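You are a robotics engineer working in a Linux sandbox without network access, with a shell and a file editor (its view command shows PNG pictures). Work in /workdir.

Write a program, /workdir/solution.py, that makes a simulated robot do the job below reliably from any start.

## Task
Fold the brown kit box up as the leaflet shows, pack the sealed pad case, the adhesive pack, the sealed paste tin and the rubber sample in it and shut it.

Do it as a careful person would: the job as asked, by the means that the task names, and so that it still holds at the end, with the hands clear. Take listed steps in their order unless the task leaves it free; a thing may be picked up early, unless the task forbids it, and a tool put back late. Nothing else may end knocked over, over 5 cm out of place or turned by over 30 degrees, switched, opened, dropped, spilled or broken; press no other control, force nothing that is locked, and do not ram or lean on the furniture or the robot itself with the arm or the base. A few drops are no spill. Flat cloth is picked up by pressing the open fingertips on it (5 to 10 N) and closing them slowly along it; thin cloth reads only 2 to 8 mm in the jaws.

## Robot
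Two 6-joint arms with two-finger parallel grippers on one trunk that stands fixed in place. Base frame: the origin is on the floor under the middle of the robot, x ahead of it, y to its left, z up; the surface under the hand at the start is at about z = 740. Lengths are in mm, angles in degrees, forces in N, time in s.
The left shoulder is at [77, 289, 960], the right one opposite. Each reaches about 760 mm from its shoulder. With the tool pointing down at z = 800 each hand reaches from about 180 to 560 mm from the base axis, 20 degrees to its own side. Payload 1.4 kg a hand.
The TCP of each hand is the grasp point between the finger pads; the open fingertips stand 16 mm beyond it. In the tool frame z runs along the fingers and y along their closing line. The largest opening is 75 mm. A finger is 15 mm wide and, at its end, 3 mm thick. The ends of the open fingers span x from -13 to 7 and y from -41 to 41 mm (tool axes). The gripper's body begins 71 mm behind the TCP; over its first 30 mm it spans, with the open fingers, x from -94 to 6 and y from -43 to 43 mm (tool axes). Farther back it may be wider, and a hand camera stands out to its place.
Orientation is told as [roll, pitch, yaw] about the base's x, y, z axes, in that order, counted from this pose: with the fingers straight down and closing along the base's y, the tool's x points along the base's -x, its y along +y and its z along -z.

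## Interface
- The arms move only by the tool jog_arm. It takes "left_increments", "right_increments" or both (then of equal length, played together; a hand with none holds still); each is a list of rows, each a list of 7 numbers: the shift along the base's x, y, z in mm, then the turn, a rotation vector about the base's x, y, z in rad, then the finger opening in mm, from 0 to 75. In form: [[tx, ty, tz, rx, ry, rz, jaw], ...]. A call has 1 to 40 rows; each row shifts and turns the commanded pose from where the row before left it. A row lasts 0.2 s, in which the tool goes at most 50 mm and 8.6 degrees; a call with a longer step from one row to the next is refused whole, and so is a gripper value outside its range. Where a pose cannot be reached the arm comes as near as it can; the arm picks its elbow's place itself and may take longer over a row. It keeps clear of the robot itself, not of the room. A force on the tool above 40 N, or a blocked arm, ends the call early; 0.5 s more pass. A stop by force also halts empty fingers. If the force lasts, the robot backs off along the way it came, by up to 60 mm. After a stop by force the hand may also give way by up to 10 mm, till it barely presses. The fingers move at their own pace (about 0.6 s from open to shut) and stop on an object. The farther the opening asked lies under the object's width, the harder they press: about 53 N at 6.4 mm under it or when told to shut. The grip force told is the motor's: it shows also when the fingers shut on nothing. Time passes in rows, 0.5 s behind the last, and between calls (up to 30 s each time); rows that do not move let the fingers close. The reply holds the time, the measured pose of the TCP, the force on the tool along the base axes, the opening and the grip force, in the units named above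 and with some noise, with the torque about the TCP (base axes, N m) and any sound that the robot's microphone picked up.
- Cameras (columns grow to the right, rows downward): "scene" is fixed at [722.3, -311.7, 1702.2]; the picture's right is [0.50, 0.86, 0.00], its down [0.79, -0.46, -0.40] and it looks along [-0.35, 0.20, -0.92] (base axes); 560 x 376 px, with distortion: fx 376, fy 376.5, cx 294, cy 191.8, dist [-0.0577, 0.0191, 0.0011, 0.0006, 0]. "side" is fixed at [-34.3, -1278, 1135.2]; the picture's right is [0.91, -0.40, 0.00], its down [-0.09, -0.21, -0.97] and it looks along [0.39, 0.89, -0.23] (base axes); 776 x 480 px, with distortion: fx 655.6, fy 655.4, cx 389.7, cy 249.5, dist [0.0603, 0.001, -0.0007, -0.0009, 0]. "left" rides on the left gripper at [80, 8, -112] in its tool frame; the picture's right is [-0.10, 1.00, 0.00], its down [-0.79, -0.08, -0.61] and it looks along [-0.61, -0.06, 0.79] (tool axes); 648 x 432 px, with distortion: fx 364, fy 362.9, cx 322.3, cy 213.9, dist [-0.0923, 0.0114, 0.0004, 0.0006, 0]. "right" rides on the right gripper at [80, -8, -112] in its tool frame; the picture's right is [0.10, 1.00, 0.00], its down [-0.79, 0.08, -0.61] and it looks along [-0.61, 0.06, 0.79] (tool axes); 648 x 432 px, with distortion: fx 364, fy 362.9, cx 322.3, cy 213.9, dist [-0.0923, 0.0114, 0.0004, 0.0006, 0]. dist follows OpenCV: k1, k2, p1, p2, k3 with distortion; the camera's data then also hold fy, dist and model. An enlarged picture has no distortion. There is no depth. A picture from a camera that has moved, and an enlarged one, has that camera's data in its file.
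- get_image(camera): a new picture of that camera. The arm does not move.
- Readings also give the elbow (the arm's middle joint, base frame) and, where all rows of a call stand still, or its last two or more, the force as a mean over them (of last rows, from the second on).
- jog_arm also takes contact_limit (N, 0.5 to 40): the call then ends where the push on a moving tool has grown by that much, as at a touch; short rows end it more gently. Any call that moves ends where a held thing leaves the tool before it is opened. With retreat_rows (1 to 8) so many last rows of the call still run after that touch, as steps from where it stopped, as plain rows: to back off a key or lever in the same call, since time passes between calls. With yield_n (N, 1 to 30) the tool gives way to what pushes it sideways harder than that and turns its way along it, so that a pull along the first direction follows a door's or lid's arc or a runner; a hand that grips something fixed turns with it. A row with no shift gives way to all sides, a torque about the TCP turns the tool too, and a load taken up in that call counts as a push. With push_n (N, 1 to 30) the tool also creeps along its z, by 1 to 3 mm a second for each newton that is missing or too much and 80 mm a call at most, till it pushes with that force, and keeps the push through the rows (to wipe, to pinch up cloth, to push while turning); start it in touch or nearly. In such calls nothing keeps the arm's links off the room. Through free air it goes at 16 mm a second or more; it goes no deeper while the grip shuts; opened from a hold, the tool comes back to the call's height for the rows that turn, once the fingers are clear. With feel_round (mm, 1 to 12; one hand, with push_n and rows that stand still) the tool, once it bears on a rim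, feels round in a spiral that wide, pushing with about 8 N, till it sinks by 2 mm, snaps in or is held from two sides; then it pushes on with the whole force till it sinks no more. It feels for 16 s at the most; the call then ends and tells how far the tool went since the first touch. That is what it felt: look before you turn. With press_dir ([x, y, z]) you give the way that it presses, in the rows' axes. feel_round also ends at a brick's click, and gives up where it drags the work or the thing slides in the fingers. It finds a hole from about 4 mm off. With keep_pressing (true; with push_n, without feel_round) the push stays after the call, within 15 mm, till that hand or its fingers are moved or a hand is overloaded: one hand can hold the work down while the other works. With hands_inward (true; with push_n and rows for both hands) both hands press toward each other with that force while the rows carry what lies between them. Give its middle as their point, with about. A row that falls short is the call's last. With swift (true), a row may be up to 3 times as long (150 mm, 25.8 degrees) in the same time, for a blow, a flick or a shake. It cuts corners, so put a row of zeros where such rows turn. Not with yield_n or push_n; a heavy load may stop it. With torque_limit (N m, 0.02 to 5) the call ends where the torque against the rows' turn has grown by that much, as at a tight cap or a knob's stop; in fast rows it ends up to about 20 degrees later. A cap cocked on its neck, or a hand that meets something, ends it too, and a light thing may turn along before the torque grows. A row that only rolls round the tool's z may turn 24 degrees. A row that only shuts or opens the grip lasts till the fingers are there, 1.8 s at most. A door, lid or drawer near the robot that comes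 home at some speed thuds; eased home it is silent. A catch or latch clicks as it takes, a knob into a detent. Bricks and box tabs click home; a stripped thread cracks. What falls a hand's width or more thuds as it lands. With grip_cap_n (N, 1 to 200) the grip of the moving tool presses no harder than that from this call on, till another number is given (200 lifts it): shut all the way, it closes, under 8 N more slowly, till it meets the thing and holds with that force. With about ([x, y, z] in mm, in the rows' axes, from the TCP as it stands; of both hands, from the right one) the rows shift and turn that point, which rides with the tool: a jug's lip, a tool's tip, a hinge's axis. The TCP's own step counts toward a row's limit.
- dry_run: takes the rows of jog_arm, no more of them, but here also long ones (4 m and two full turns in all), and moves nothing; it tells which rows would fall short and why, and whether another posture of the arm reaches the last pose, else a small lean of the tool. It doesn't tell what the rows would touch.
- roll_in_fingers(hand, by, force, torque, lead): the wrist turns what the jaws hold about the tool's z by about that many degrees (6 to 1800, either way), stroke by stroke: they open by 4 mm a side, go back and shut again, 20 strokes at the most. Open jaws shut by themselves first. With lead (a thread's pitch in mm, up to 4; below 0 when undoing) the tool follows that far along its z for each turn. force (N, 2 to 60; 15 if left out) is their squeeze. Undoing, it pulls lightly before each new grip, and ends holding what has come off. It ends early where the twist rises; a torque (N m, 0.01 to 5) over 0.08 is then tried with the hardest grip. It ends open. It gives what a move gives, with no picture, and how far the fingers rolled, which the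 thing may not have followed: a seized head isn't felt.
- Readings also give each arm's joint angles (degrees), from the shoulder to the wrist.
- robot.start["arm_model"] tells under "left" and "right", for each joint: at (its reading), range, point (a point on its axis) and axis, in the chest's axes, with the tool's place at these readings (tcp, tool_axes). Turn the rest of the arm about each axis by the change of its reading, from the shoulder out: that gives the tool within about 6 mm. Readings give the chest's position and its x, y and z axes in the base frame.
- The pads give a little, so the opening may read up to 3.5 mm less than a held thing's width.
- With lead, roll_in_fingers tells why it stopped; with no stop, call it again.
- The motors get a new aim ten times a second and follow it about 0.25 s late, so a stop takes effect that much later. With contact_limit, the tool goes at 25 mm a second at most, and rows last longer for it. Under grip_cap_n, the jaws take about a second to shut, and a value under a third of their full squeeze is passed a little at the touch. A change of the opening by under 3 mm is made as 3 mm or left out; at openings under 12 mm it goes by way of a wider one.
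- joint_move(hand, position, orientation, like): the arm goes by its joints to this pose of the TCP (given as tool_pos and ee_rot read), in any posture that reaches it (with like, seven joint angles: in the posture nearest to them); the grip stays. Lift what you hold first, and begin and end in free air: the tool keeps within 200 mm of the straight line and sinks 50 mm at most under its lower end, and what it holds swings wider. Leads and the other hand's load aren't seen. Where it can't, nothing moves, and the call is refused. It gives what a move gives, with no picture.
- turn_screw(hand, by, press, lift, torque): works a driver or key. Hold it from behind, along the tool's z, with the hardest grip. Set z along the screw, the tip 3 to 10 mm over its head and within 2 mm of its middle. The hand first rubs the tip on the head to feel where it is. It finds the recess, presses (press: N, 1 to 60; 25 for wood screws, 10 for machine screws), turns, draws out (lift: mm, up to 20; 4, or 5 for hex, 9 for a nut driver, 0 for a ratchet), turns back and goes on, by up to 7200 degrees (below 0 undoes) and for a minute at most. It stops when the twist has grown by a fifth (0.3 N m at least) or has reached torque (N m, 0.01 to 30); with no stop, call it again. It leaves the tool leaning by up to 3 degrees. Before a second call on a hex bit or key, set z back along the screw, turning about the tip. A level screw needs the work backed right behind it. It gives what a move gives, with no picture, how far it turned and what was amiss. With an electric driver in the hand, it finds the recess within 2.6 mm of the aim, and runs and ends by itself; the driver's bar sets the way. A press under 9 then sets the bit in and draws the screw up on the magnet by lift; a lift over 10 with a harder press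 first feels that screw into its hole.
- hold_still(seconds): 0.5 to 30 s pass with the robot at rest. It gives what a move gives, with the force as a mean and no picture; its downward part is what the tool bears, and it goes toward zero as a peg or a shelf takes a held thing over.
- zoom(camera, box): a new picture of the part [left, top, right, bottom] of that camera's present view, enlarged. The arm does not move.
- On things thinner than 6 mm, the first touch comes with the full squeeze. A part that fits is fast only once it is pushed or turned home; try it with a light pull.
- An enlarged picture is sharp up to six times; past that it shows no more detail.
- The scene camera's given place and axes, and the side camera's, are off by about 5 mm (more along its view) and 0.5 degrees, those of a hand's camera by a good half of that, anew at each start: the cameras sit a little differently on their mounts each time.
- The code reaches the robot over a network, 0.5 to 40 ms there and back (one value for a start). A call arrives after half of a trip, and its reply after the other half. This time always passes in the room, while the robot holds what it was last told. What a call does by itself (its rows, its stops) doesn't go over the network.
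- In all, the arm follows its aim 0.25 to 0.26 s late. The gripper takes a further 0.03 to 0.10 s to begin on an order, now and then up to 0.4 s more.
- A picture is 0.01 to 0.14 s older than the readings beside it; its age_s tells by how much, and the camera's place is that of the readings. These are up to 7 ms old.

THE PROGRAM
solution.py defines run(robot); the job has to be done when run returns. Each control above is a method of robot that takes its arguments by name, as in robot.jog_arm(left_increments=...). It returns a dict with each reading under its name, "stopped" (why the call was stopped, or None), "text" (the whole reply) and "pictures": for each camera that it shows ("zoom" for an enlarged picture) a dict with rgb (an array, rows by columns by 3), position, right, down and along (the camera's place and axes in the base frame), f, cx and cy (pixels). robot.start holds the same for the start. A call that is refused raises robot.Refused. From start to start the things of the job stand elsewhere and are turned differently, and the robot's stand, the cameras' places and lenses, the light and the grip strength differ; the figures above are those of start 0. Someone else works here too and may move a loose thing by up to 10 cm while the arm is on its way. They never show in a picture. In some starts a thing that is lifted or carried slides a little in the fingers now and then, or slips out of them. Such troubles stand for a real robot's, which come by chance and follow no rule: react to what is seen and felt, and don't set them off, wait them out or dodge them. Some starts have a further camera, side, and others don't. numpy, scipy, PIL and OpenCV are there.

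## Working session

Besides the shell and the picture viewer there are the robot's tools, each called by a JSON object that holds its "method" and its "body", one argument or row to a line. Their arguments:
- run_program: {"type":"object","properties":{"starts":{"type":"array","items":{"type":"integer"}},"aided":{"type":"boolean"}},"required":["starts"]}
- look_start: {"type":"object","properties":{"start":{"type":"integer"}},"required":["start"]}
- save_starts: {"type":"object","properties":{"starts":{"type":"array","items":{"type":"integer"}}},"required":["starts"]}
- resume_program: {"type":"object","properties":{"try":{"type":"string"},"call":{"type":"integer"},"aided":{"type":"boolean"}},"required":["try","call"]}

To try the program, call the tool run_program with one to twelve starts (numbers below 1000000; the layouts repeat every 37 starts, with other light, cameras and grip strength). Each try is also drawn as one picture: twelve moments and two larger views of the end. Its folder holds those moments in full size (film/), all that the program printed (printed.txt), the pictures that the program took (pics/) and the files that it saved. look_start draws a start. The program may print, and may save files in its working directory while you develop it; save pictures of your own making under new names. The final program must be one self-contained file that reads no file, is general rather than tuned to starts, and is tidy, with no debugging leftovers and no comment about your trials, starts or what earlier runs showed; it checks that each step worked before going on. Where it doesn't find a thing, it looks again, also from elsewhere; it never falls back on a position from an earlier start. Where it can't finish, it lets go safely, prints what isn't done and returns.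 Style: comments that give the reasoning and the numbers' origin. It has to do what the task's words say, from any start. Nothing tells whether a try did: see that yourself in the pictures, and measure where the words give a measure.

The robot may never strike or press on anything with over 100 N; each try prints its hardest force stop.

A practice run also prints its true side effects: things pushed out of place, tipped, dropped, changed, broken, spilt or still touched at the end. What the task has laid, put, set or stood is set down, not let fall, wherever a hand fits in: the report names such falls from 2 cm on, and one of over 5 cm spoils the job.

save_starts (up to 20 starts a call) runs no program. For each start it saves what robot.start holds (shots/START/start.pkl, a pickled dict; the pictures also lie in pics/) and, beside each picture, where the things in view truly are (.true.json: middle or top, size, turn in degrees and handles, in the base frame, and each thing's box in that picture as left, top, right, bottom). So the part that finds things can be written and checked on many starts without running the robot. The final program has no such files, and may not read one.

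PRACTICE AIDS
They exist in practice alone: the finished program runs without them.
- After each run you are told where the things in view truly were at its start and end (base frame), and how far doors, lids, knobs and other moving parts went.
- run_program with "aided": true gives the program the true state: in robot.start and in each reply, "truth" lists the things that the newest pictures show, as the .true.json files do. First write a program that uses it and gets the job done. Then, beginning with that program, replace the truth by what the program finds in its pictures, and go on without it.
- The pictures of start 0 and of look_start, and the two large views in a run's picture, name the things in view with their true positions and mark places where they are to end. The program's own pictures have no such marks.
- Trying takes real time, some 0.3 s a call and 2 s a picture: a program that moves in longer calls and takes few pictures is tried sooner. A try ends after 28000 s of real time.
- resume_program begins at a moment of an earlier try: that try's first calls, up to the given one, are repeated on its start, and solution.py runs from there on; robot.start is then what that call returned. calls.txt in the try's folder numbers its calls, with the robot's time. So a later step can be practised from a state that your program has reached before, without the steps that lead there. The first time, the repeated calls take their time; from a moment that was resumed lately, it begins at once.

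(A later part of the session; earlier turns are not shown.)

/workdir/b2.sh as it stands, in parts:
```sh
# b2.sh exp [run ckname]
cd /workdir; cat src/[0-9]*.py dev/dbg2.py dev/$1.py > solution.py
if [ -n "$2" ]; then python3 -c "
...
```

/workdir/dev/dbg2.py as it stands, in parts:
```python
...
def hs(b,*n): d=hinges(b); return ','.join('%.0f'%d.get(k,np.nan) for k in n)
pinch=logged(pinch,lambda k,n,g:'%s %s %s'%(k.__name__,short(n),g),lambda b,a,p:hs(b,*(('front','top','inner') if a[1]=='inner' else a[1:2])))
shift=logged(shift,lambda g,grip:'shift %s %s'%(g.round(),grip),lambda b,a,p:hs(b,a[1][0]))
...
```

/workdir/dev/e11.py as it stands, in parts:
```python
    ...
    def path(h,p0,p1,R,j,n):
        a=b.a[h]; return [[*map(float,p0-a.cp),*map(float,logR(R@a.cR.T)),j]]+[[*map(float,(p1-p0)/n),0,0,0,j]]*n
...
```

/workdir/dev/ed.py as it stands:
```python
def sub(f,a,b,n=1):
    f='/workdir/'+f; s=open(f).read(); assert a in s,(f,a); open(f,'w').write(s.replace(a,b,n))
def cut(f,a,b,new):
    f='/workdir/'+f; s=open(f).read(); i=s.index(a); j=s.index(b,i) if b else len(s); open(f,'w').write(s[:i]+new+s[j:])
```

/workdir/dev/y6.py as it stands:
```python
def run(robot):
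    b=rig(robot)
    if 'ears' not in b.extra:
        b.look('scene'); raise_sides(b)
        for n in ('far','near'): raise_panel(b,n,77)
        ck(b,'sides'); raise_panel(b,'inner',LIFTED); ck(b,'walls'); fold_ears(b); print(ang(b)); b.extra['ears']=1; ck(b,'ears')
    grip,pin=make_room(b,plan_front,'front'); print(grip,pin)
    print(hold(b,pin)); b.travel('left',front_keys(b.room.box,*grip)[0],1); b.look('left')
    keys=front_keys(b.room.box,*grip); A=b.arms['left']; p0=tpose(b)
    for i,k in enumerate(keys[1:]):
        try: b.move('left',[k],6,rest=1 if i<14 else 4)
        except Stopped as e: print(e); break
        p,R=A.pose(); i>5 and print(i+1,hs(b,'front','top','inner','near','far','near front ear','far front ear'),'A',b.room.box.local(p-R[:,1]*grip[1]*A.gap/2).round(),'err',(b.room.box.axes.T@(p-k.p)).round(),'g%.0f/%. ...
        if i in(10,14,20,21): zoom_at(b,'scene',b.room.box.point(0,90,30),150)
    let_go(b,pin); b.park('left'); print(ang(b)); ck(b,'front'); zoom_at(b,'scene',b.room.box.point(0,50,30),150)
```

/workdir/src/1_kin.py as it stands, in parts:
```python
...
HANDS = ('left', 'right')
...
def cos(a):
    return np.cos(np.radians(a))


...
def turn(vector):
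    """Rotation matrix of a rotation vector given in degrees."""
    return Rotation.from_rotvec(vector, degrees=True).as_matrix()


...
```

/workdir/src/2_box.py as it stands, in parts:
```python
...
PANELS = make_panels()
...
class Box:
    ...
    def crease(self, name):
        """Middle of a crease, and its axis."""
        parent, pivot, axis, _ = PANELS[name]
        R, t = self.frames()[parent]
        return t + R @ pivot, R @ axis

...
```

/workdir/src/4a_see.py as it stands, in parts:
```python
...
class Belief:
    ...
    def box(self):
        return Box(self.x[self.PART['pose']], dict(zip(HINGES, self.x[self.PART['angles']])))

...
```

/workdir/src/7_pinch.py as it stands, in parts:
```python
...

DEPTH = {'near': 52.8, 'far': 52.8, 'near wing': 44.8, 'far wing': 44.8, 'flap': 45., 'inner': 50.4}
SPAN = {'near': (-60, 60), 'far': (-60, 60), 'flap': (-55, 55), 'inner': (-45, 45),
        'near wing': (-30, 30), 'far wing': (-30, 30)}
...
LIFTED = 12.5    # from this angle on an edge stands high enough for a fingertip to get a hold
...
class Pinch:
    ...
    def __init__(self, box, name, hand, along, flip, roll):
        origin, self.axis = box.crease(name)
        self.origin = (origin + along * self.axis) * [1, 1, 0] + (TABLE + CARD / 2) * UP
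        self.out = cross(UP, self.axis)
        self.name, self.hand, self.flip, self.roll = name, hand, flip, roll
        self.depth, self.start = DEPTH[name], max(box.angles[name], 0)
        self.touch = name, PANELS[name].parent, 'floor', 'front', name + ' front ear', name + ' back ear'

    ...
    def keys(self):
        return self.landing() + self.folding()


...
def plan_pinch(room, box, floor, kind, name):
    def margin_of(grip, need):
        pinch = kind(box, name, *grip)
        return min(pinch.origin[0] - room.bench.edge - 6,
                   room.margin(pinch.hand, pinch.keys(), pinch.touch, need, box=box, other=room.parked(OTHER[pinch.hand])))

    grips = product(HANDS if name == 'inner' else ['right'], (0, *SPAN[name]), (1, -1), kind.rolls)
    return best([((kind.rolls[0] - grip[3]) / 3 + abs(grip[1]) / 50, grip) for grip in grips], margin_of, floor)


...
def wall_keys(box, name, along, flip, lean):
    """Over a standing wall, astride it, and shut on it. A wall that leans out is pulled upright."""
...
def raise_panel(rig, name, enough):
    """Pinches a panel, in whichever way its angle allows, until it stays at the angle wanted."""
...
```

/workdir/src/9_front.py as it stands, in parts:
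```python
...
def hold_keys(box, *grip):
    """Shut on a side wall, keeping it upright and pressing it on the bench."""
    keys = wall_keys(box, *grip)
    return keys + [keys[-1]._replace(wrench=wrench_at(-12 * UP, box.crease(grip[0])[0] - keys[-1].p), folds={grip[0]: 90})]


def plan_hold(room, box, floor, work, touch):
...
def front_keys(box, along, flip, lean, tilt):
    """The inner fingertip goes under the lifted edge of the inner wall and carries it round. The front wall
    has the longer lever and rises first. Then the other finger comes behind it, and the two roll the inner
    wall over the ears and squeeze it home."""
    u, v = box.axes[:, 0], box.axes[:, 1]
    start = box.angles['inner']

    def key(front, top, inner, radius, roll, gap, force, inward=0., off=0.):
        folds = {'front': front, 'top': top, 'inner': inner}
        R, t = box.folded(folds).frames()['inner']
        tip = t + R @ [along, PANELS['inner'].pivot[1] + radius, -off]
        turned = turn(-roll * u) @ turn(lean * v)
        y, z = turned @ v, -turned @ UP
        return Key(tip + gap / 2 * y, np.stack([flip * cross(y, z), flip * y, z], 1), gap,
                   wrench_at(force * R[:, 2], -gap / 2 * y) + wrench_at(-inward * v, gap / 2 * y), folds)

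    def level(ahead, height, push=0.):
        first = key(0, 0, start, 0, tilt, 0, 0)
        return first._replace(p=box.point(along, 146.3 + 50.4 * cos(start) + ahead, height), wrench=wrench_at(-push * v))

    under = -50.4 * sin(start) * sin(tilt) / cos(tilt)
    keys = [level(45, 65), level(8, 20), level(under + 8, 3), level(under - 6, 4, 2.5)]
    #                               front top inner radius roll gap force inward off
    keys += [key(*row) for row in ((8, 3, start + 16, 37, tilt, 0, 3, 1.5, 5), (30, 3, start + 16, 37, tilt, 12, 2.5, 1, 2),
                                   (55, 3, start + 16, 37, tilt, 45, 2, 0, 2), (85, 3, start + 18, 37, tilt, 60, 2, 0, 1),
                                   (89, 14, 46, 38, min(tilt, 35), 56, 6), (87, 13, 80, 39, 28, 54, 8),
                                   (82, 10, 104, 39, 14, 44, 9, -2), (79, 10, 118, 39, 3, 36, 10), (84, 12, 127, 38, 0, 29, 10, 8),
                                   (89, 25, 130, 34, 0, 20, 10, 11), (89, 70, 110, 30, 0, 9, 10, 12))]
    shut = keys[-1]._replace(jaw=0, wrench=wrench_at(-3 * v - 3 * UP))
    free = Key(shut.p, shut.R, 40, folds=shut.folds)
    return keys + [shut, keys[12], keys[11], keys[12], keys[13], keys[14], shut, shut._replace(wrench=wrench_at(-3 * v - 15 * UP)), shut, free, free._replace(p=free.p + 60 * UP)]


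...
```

{"method": "resume_program", "body": {
  "try": "058_start33",
  "call": 219,
  "aided": true
}}

```text
start 33: the program ran to its end; ended at 450 s after 42 calls; force stops 0; side effects: none; picture: runs/061_start33/film.png
truly, at the start (base frame, mm): brown kit box middle [395.0, -208.0, 741.0], turned 160.0 degrees; sealed pad case middle [507.0, 35.0, 749.0], turned 76.0 degrees; brown kit box inside top [395.0, -210.0, 743.0], turned 160.0 degrees; adhesive pack middle [636.0, 83.0, 750.0], turned -141.0 degrees; sealed paste tin middle [348.0, 70.0, 749.0], turned -6.0 degrees; rubber sample middle [280.0, 130.0, 749.0], turned 110.0 degrees; brown kit box right side middle [284.0, -168.0, 741.0], turned to -0.0 degrees (shut 90.0, open 0.0); brown kit box front wall middle [434.0, -102.0, 741.0], turned to -0.0 degrees (shut 90.0, open 0.0); brown kit box right front ear middle [323.0, -62.0, 741.0], turned to -0.0 degrees (shut 90.0, open 0.0); brown kit box wall top middle [445.0, -74.0, 741.0], turned to -0.0 degrees (shut 90.0, open 0.0); brown kit box back wall middle [357.0, -315.0, 741.0], turned to -0.0 degrees (shut 90.0, open 0.0); brown kit box inner wall middle [455.0, -46.0, 741.0], turned to -0.0 degrees (shut 90.0, open 0.0); brown kit box right back ear middle [246.0, -273.0, 741.0], turned to 0.0 degrees (shut 90.0, open 0.0); brown kit box left side middle [506.0, -249.0, 741.0], turned to 0.0 degrees (shut 90.0, open 0.0); brown kit box left front ear middle [545.0, -143.0, 741.0], turned to -0.0 degrees (shut 90.0, open 0.0); brown kit box left back ear middle [468.0, -354.0, 741.0], turned to 0.0 degrees (shut 90.0, open 0.0)
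truly, at the end (base frame, mm): brown kit box middle [369.0, -184.0, 741.0], turned 172.0 degrees; sealed pad case middle [507.0, 35.0, 749.0], turned 76.0 degrees; brown kit box inside top [369.0, -186.0, 743.0], turned 172.0 degrees; adhesive pack middle [636.0, 83.0, 750.0], turned -141.0 degrees; sealed paste tin middle [348.0, 70.0, 749.0], turned -6.0 degrees; rubber sample middle [280.0, 130.0, 749.0], turned 110.0 degrees; brown kit box right side middle [274.0, -172.0, 768.0], turned to 80.6 degrees (shut 90.0, open 0.0); brown kit box right back ear middle [289.0, -268.0, 772.0], turned to 69.9 degrees (shut 90.0, open 0.0); brown kit box right front ear middle [314.0, -90.0, 772.0], turned to 84.6 degrees (shut 90.0, open 0.0); brown kit box back wall middle [354.0, -297.0, 742.0], turned to 0.1 degrees (shut 90.0, open 0.0); brown kit box inner wall middle [382.0, -89.0, 800.0], turned to 74.1 degrees (shut 90.0, open 0.0); brown kit box front wall middle [383.0, -82.0, 763.0], turned to 51.9 degrees (shut 90.0, open 0.0); brown kit box left back ear middle [423.0, -281.0, 772.0], turned to 80.4 degrees (shut 90.0, open 0.0); brown kit box wall top middle [385.0, -66.0, 787.0], turned to 31.1 degrees (shut 90.0, open 0.0); brown kit box left side middle [463.0, -197.0, 768.0], turned to 82.2 degrees (shut 90.0, open 0.0); brown kit box right lid wing middle [233.0, -393.0, 742.0], turned to -0.0 degrees (shut 90.0, open 0.0)
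truly, parts that move: brown kit box right side turns from 90 (shut) to 0 (open) degrees: -0 at the start, -0 to 90.9 on the way, 80.6 at the end; brown kit box front wall turns from 90 (shut) to 0 (open) degrees: -0 at the start, -0 to 90.6 on the way, 51.9 at the end; brown kit box right front ear turns from 90 (shut) to 0 (open) degrees: -0 at the start, -0 to 90.1 on the way, 84.6 at the end; brown kit box wall top turns from 90 (shut) to 0 (open) degrees: -0 at the start, -0.1 to 57.7 on the way, 31.1 at the end; brown kit box back wall turns from 90 (shut) to 0 (open) degrees: -0 at the start, -0 to 0.1 on the way, 0.1 at the end; brown kit box inner wall turns from 90 (shut) to 0 (open) degrees: -0 at the start, -0 to 126.2 on the way, 74.1 at the end; brown kit box right back ear turns from 90 (shut) to 0 (open) degrees: 0 at the start, 0 to 69.9 on the way, 69.9 at the end; brown kit box left side turns from 90 (shut) to 0 (open) degrees: 0 at the start, 0 to 87.8 on the way, 82.2 at the end
(0, 1, -15, 42) ('near', -30, 1, -20)
True
7 85,8,34,91,78,89,88 A [-1. 70. 91.] err [-2. -2. -1.] g58/0 [ 1. -2.  0.]
8 90,14,47,91,78,90,92 A [-2. 54. 78.] err [-2. -0. -4.] g56/0 [ 1. -2.  0.]
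9 90,12,84,91,78,90,91 A [-1. 51. 58.] err [-2.  1. -5.] g53/2 [ 1. -2.  0.]
10 89,11,96,91,80,90,89 A [-3. 55. 50.] err [-3. -1. -1.] g44/3 [ 1. -2.  0.]
11 90,11,103,91,81,90,90 A [-3. 56. 46.] err [-3. -5.  2.] g36/3 [ 1. -1.  0.]
12 90,10,108,91,82,90,91 A [-1. 55. 45.] err [-2. -7.  8.] g31/10 [ 1. -1.  0.]
13 90,10,116,91,83,90,90 A [-1. 62. 45.] err [-2. -5. 13.] g24/27 [ 1. -1.  0.]
14 90,15,120,91,84,90,90 A [-0. 68. 46.] err [-0. -7. 19.] g18/51 [ 1. -1.  0.]
15 90,20,123,91,85,90,90 A [-0. 70. 46.] err [-0. -6. 19.] g15/36 [ 1. -1.  0.]
16 90,16,120,91,85,90,90 A [-1. 57. 34.] err [-1. -5. -2.] g29/2 [ 1. -1.  0.]
17 90,19,125,91,86,90,90 A [-3. 60. 26.] err [ -3.  -1. -18.] g36/3 [ 1. -1.  0.]
18 90,19,126,91,86,90,90 A [-3. 59. 25.] err [ -4.  -3. -11.] g29/2 [1. 1. 1.]
19 90,32,125,91,87,90,90 A [-3. 68. 24.] err [-4. -1. -7.] g20/7 [1. 1. 1.]
20 91,52,124,91,87,90,90 A [-2. 78. 24.] err [-2. -0. -3.] g10/17 [1. 1. 1.]
21 91,57,123,91,88,90,90 A [-2. 79. 24.] err [-2. -0. -3.] g8/46 [1. 1. 0.]
22 90,58,122,91,88,90,90 A [-3. 80. 23.] err [-3.  0. -4.] g8/46 [1. 1. 0.]
23 90,58,122,91,88,90,90 A [-2. 79. 24.] err [-3. -0. -3.] g8/46 [1. 1. 0.]
24 88,41,102,91,87,90,89 A [ 0. 55. 25.] err [ 0. -8. -2.] g40/1 [1. 1. 0.]
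25 52,31,74,91,82,88,83 A [-1. 63. 84.] err [-1. -1. -3.] g40/0 [1. 1. 0.]
front=52 top=31 inner=74 near=81 nfe=85 nbe=70 far=82 ffe=83 fbe=80
CK front 260
```

```bash
cd /workdir
python3 - <<'E'
import sys; sys.path.insert(0,'dev')
from ed import *
sub('src/7_pinch.py',"'inner': 50.4}","'top': 60.}"); sub('src/7_pinch.py',"'inner': (-45, 45)","'top': (-48, 48)")
sub('src/7_pinch.py',"self.touch = name, PANELS[name].parent, 'floor', 'front',","self.touch = name, PANELS[name].parent, 'floor', 'inner',")
sub('src/7_pinch.py',"    grips = product(HANDS if name == 'inner' else ['right'], (0, *SPAN[name]), (1, -1), kind.rolls)","    grips = product(HANDS if name == 'top' else ['right'], SPAN[name], (1, -1), kind.rolls)")
cut('src/7_pinch.py',"SPAN = ","GOAL =","""SPAN = {'near': (0, -60, 60), 'far': (0, -60, 60), 'flap': (0, -55, 55), 'near wing': (0, -30, 30), 'far wing': (0, -30, 30),
        'top': (-50, 50)}    # the inner wall is taken by a tab
""")
sub('src/9_front.py',"    start = box.angles['inner']","    start = box.angles['top'] + box.angles['inner']")
sub('src/9_front.py',"first = key(0, 0, start, 0, tilt, 0, 0)","first = key(0, start, 0, 0, tilt, 0, 0)")
sub('src/9_front.py',"146.3 + 50.4 * cos(start)","139.5 + 57.2 * cos(start)"); sub('src/9_front.py',"under = -50.4 *","under = -57.2 *")
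cut('src/9_front.py',"    keys += [key(*row)","    shut = ","""    keys += [key(*row) for row in ((8, start + 12, 6, 37, tilt, 0, 3, 1.5, 5), (30, start + 12, 6, 37, tilt, 12, 2.5, 1, 2),
                                   (55, start + 12, 6, 37, tilt, 45, 2, 0, 2), (85, start + 14, 6, 37, tilt, 64, 2, 0, 1),
                                   (89, 50, 8, 37, min(tilt, 35), 62, 5), (89, 80, 10, 37, 28, 53, 7),
                                   (89, 95, 25, 36, 8, 41, 10, 4), (89, 97, 55, 34, 0, 27, 9, 13), (89, 85, 90, 30, 0, 13, 9, 15))]
""")
sub('src/9_front.py',"[shut, keys[12], keys[11], keys[12], keys[13], keys[14], shut, shut._replace","[shut, shut._replace")
sub('src/9_front.py',"""    keys = wall_keys(box, *grip)
    return""","""    keys = wall_keys(box, *grip)
    origin, axis = box.crease(grip[0])
    keys[-1] = keys[-1]._replace(R=turn(-2 * axis) @ keys[-1].R)
    return""")
sub('dev/y6.py',"raise_panel(b,'inner',LIFTED)","raise_panel(b,'top',LIFTED)")
sub('dev/y6.py',"if i<14 else 4","if i<12 else 4"); sub('dev/y6.py',"(10,14,20,21)","(8,10,13)"); sub('dev/y6.py',"i>5 and print(","i>2 and print(")
sub('dev/dbg2.py',"a[1]=='inner'","a[1]=='top'")
E
sh b2.sh y6 057 sides; python3 dev/dry.py 33 | cut -c1-150 | head -12
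```

```text
Lift top ('right', -50, 1, 40) | 74/0/0,0,0 74/0/0,0,0 2/0/0,0,0 1/0/0,0,0 1/0/0,0,0 75/0/0,0,0 => 0,15,0 d 0 0 0 t19
ear nfe ('right', -1, 0) | 50/0/0,80,y0 2/0/0,80,y0 2/0/0,80,y0 2/0/0,80,y0 40/0/0,80,y0 40/0/0,80,y0 => 80,80,y0 d 0 0 0 t43
ear fbe ('right', 1, 0) | 50/0/0,81,y0 2/0/0,81,y0 2/0/0,81,y0 2/0/0,81,y0 40/0/0,81,y0 40/0/0,81,y0 => 80,81,y0 d 0 0 0 t67
ear ffe ('right', 1, 15) | 50/0/0,81,y0 2/0/0,81,y0 2/0/0,81,y0 2/0/0,81,y0 40/0/0,81,y0 40/0/0,81,y0 => 80,81,y0 d 0 0 0 t91
ear nbe ('right', -1, 30) | 50/0/0,80,y0 2/0/0,80,y0 2/0/0,80,y0 2/0/0,80,y0 40/0/0,80,y0 40/0/0,80,y0 => 80,80,y0 d 0 0 0 t113
top=15 near=80 nfe=80 nbe=80 far=81 ffe=80 fbe=80
(0, 1, -30, 42) ('far', 0, 1, 0)
True
4 0,15,0,80,89,80,80 A [  0. 178.  32.] err [ 0.  2. -1.] g2/0 [0. 0. 0.]
5 0,15,0,80,89,80,80 A [  0. 158.  64.] err [ 0.  2. -1.] g12/0 [0. 0. 0.]
6 0,15,0,80,89,80,80 A [  1. 124.  87.] err [ 0.  2. -1.] g45/0 [0. 0. 0.]
7 0,15,0,80,89,80,80 A [ 1. 73. 94.] err [1. 1. 0.] g64/0 [0. 0. 0.]
```

```bash
cd /workdir; cat dev/y6.py
```

```text
def run(robot):
    b=rig(robot)
    if 'ears' not in b.extra:
        b.look('scene'); raise_sides(b)
        for n in ('far','near'): raise_panel(b,n,77)
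        ck(b,'sides'); raise_panel(b,'top',LIFTED); ck(b,'walls'); fold_ears(b); print(ang(b)); b.extra['ears']=1; ck(b,'ears')
    grip,pin=make_room(b,plan_front,'front'); print(grip,pin)
    print(hold(b,pin)); b.travel('left',front_keys(b.room.box,*grip)[0],1); b.look('left')
    keys=front_keys(b.room.box,*grip); A=b.arms['left']; p0=tpose(b)
    for i,k in enumerate(keys[1:]):
        try: b.move('left',[k],6,rest=1 if i<12 else 4)
        except Stopped as e: print(e); break
        p,R=A.pose(); i>2 and print(i+1,hs(b,'front','top','inner','near','far','near front ear','far front ear'),'A',b.room.box.local(p-R[:,1]*grip[1]*A.gap/2).round(),'err',(b.room.box.axes.T@(p-k.p)).round(),'g%.0f/%.0f'%(A.gap,A.grip),(tpose(b)-p0).any()*(tpose(b)-p0))
        if i in(8,10,13): zoom_at(b,'scene',b.room.box.point(0,90,30),150)
    let_go(b,pin); b.park('left'); print(ang(b)); ck(b,'front'); zoom_at(b,'scene',b.room.box.point(0,50,30),150)
```

{"method": "resume_program", "body": {
  "try": "057_start33",
  "call": 144,
  "aided": true
}}

```text
start 33: the program ran to its end; ended at 435 s after 104 calls; force stops 0; side effects: none; picture: runs/062_start33/film.png
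truly, at the start (base frame, mm): brown kit box middle [395.0, -208.0, 741.0], turned 160.0 degrees; sealed pad case middle [507.0, 35.0, 749.0], turned 76.0 degrees; brown kit box inside top [395.0, -210.0, 743.0], turned 160.0 degrees; adhesive pack middle [636.0, 83.0, 750.0], turned -141.0 degrees; sealed paste tin middle [348.0, 70.0, 749.0], turned -6.0 degrees; rubber sample middle [280.0, 130.0, 749.0], turned 110.0 degrees; brown kit box right side middle [284.0, -168.0, 741.0], turned to -0.0 degrees (shut 90.0, open 0.0); brown kit box front wall middle [434.0, -102.0, 741.0], turned to -0.0 degrees (shut 90.0, open 0.0); brown kit box right front ear middle [323.0, -62.0, 741.0], turned to -0.0 degrees (shut 90.0, open 0.0); brown kit box wall top middle [445.0, -74.0, 741.0], turned to -0.0 degrees (shut 90.0, open 0.0); brown kit box back wall middle [357.0, -315.0, 741.0], turned to -0.0 degrees (shut 90.0, open 0.0); brown kit box inner wall middle [455.0, -46.0, 741.0], turned to -0.0 degrees (shut 90.0, open 0.0); brown kit box right back ear middle [246.0, -273.0, 741.0], turned to 0.0 degrees (shut 90.0, open 0.0); brown kit box left side middle [506.0, -249.0, 741.0], turned to 0.0 degrees (shut 90.0, open 0.0); brown kit box left front ear middle [545.0, -143.0, 741.0], turned to -0.0 degrees (shut 90.0, open 0.0); brown kit box left back ear middle [468.0, -354.0, 741.0], turned to 0.0 degrees (shut 90.0, open 0.0)
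truly, at the end (base frame, mm): brown kit box middle [375.0, -202.0, 741.0], turned 172.0 degrees; sealed pad case middle [507.0, 35.0, 749.0], turned 76.0 degrees; brown kit box inside top [374.0, -204.0, 743.0], turned 172.0 degrees; adhesive pack middle [636.0, 83.0, 750.0], turned -141.0 degrees; sealed paste tin middle [348.0, 70.0, 749.0], turned -6.0 degrees; rubber sample middle [280.0, 130.0, 749.0], turned 110.0 degrees; brown kit box left side middle [469.0, -216.0, 768.0], turned to 82.2 degrees (shut 90.0, open 0.0); brown kit box left back ear middle [428.0, -299.0, 772.0], turned to 79.8 degrees (shut 90.0, open 0.0); brown kit box left front ear middle [453.0, -125.0, 772.0], turned to 81.6 degrees (shut 90.0, open 0.0); brown kit box inner wall middle [389.0, -107.0, 801.0], turned to 63.3 degrees (shut 90.0, open 0.0); brown kit box front wall middle [390.0, -100.0, 762.0], turned to 51.1 degrees (shut 90.0, open 0.0); brown kit box wall top middle [392.0, -83.0, 786.0], turned to 39.3 degrees (shut 90.0, open 0.0); brown kit box back wall middle [358.0, -314.0, 742.0], turned to 0.0 degrees (shut 90.0, open 0.0); brown kit box right front ear middle [321.0, -107.0, 772.0], turned to 83.8 degrees (shut 90.0, open 0.0); brown kit box right back ear middle [294.0, -283.0, 772.0], turned to 72.9 degrees (shut 90.0, open 0.0); box leaflet middle [697.0, -220.0, 873.0], turned -90.0 degrees
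truly, parts that move: brown kit box right side turns from 90 (shut) to 0 (open) degrees: -0 at the start, -0 to 91.8 on the way, 80.6 at the end; brown kit box front wall turns from 90 (shut) to 0 (open) degrees: -0 at the start, -0.2 to 90.5 on the way, 51.1 at the end; brown kit box right front ear turns from 90 (shut) to 0 (open) degrees: -0 at the start, -1.4 to 148.9 on the way, 83.8 at the end; brown kit box wall top turns from 90 (shut) to 0 (open) degrees: -0 at the start, -0 to 73.3 on the way, 39.3 at the end; brown kit box back wall turns from 90 (shut) to 0 (open) degrees: -0 at the start, -0.2 to 0.5 on the way, 0 at the end; brown kit box inner wall turns from 90 (shut) to 0 (open) degrees: -0 at the start, -0.1 to 110.2 on the way, 63.3 at the end; brown kit box right back ear turns from 90 (shut) to 0 (open) degrees: 0 at the start, -1.4 to 142.7 on the way, 72.9 at the end; brown kit box left side turns from 90 (shut) to 0 (open) degrees: 0 at the start, 0 to 90.4 on the way, 82.2 at the end
CK sides 145
Lift top ('right', -50, 1, 40) | 75/0/0,-0,-0 74/0/0,-0,-0 61/14/-0,1,-0 59/1/-0,31,15 60/5/-0,18,5 75/0/-0,11,1 => -0,11,1 d 1 2 0 t259
Lift top ('right', -50, 1, 40) | 75/0/-0,11,1 74/0/-0,11,1 59/10/-0,11,1 57/2/-0,43,14 58/4/-0,28,6 75/0/-0,18,0 => -0,18,0 d 1 1 0 t278
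CK walls 171
   look 182 right 0.90 nfe:84/80~2
ear nfe ('right', -1, 0) | 49/0/-1,80,y0 2/53/-0,90,y0 2/54/148,90,y0 2/53/80,90,y-1 40/0/80,80,y0 40/0/80,80,y0 => 80,80,y0 d -3 1 0 t305
   look 193 right 0.97 nfe:83/80~2
ear fbe ('right', 1, 0) | 50/0/-1,81,y0 2/53/0,88,y-1 2/53/148,90,y-1 2/53/81,89,y-1 40/0/80,82,y-1 40/0/80,82,y-1 => 80,82,y-1 d 0 0 -1 t332
ear ffe ('right', 1, 30) | 49/0/-1,82,y0 2/53/24,88,y5 2/53/142,90,y5 2/53/75,87,y6 40/0/74,82,y6 40/0/74,82,y6 => 74,82,y6 d -3 -8 6 t359
ear nbe ('right', -1, 15) | 50/0/-1,80,y0 2/53/8,90,y7 2/53/142,92,y7 2/53/74,90,y7 40/0/73,81,y7 40/0/73,81,y7 => 73,81,y7 d -9 13 7 t383
top=18 near=81 nfe=80 nbe=73 far=82 ffe=74 fbe=80
CK ears 215
(-30, 1, -15, 42) ('far', 0, 1, 0)
True
4 12,29,5,80,88,80,74 A [-25. 169.  42.] err [ 5. -7.  8.] g0/41 [ 0. -4.  1.]
5 24,38,8,80,86,80,76 A [-29. 150.  65.] err [ 1. -4. -2.] g12/0 [ 0. -5.  1.]
6 43,44,10,80,87,80,83 A [-29. 119.  88.] err [ 0. -1. -1.] g45/0 [ 0. -5.  1.]
7 80,39,8,78,87,87,88 A [-30.  66.  94.] err [-0. -4.  1.] g65/0 [ 0. -5.  1.]
8 90,40,12,79,87,97,91 A [-30.  47.  84.] err [ 1. -6.  3.] g62/1 [ 0. -5.  1.]
9 88,71,24,86,87,100,90 A [-29.  41.  55.] err [ 1. -3. -3.] g53/2 [ 0. -5.  1.]
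10 88,73,71,88,87,89,89 A [-32.  51.  23.] err [ -2.   3. -15.] g43/1 [ 0. -5.  1.]
11 89,73,84,88,88,90,90 A [-31.  57.  18.] err [-2. -7. -7.] g26/4 [ 0. -4.  1.]
12 90,70,102,88,88,91,91 A [-31.  66.  19.] err [ -1. -10.  -6.] g14/8 [ 0. -5.  1.]
13 90,70,110,88,88,90,90 A [-31.  71.  19.] err [-1. -7. -7.] g9/53 [ 0. -6.  1.]
14 90,70,110,88,88,90,90 A [-32.  72.  16.] err [-2. -6. -9.] g9/53 [ 0. -6.  1.]
15 90,70,110,88,88,90,90 A [-31.  72.  17.] err [-1. -6. -8.] g8/53 [ 0. -6.  1.]
16 88,57,91,87,87,89,89 A [-29.  52.  23.] err [  1. -11.  -4.] g40/1 [ 0. -5.  1.]
17 51,39,63,81,87,84,85 A [-31.  61.  82.] err [-1. -2. -4.] g40/0 [ 1. -5.  1.]
front=51 top=39 inner=63 near=81 nfe=84 nbe=73 far=82 ffe=82 fbe=80
CK front 247
```

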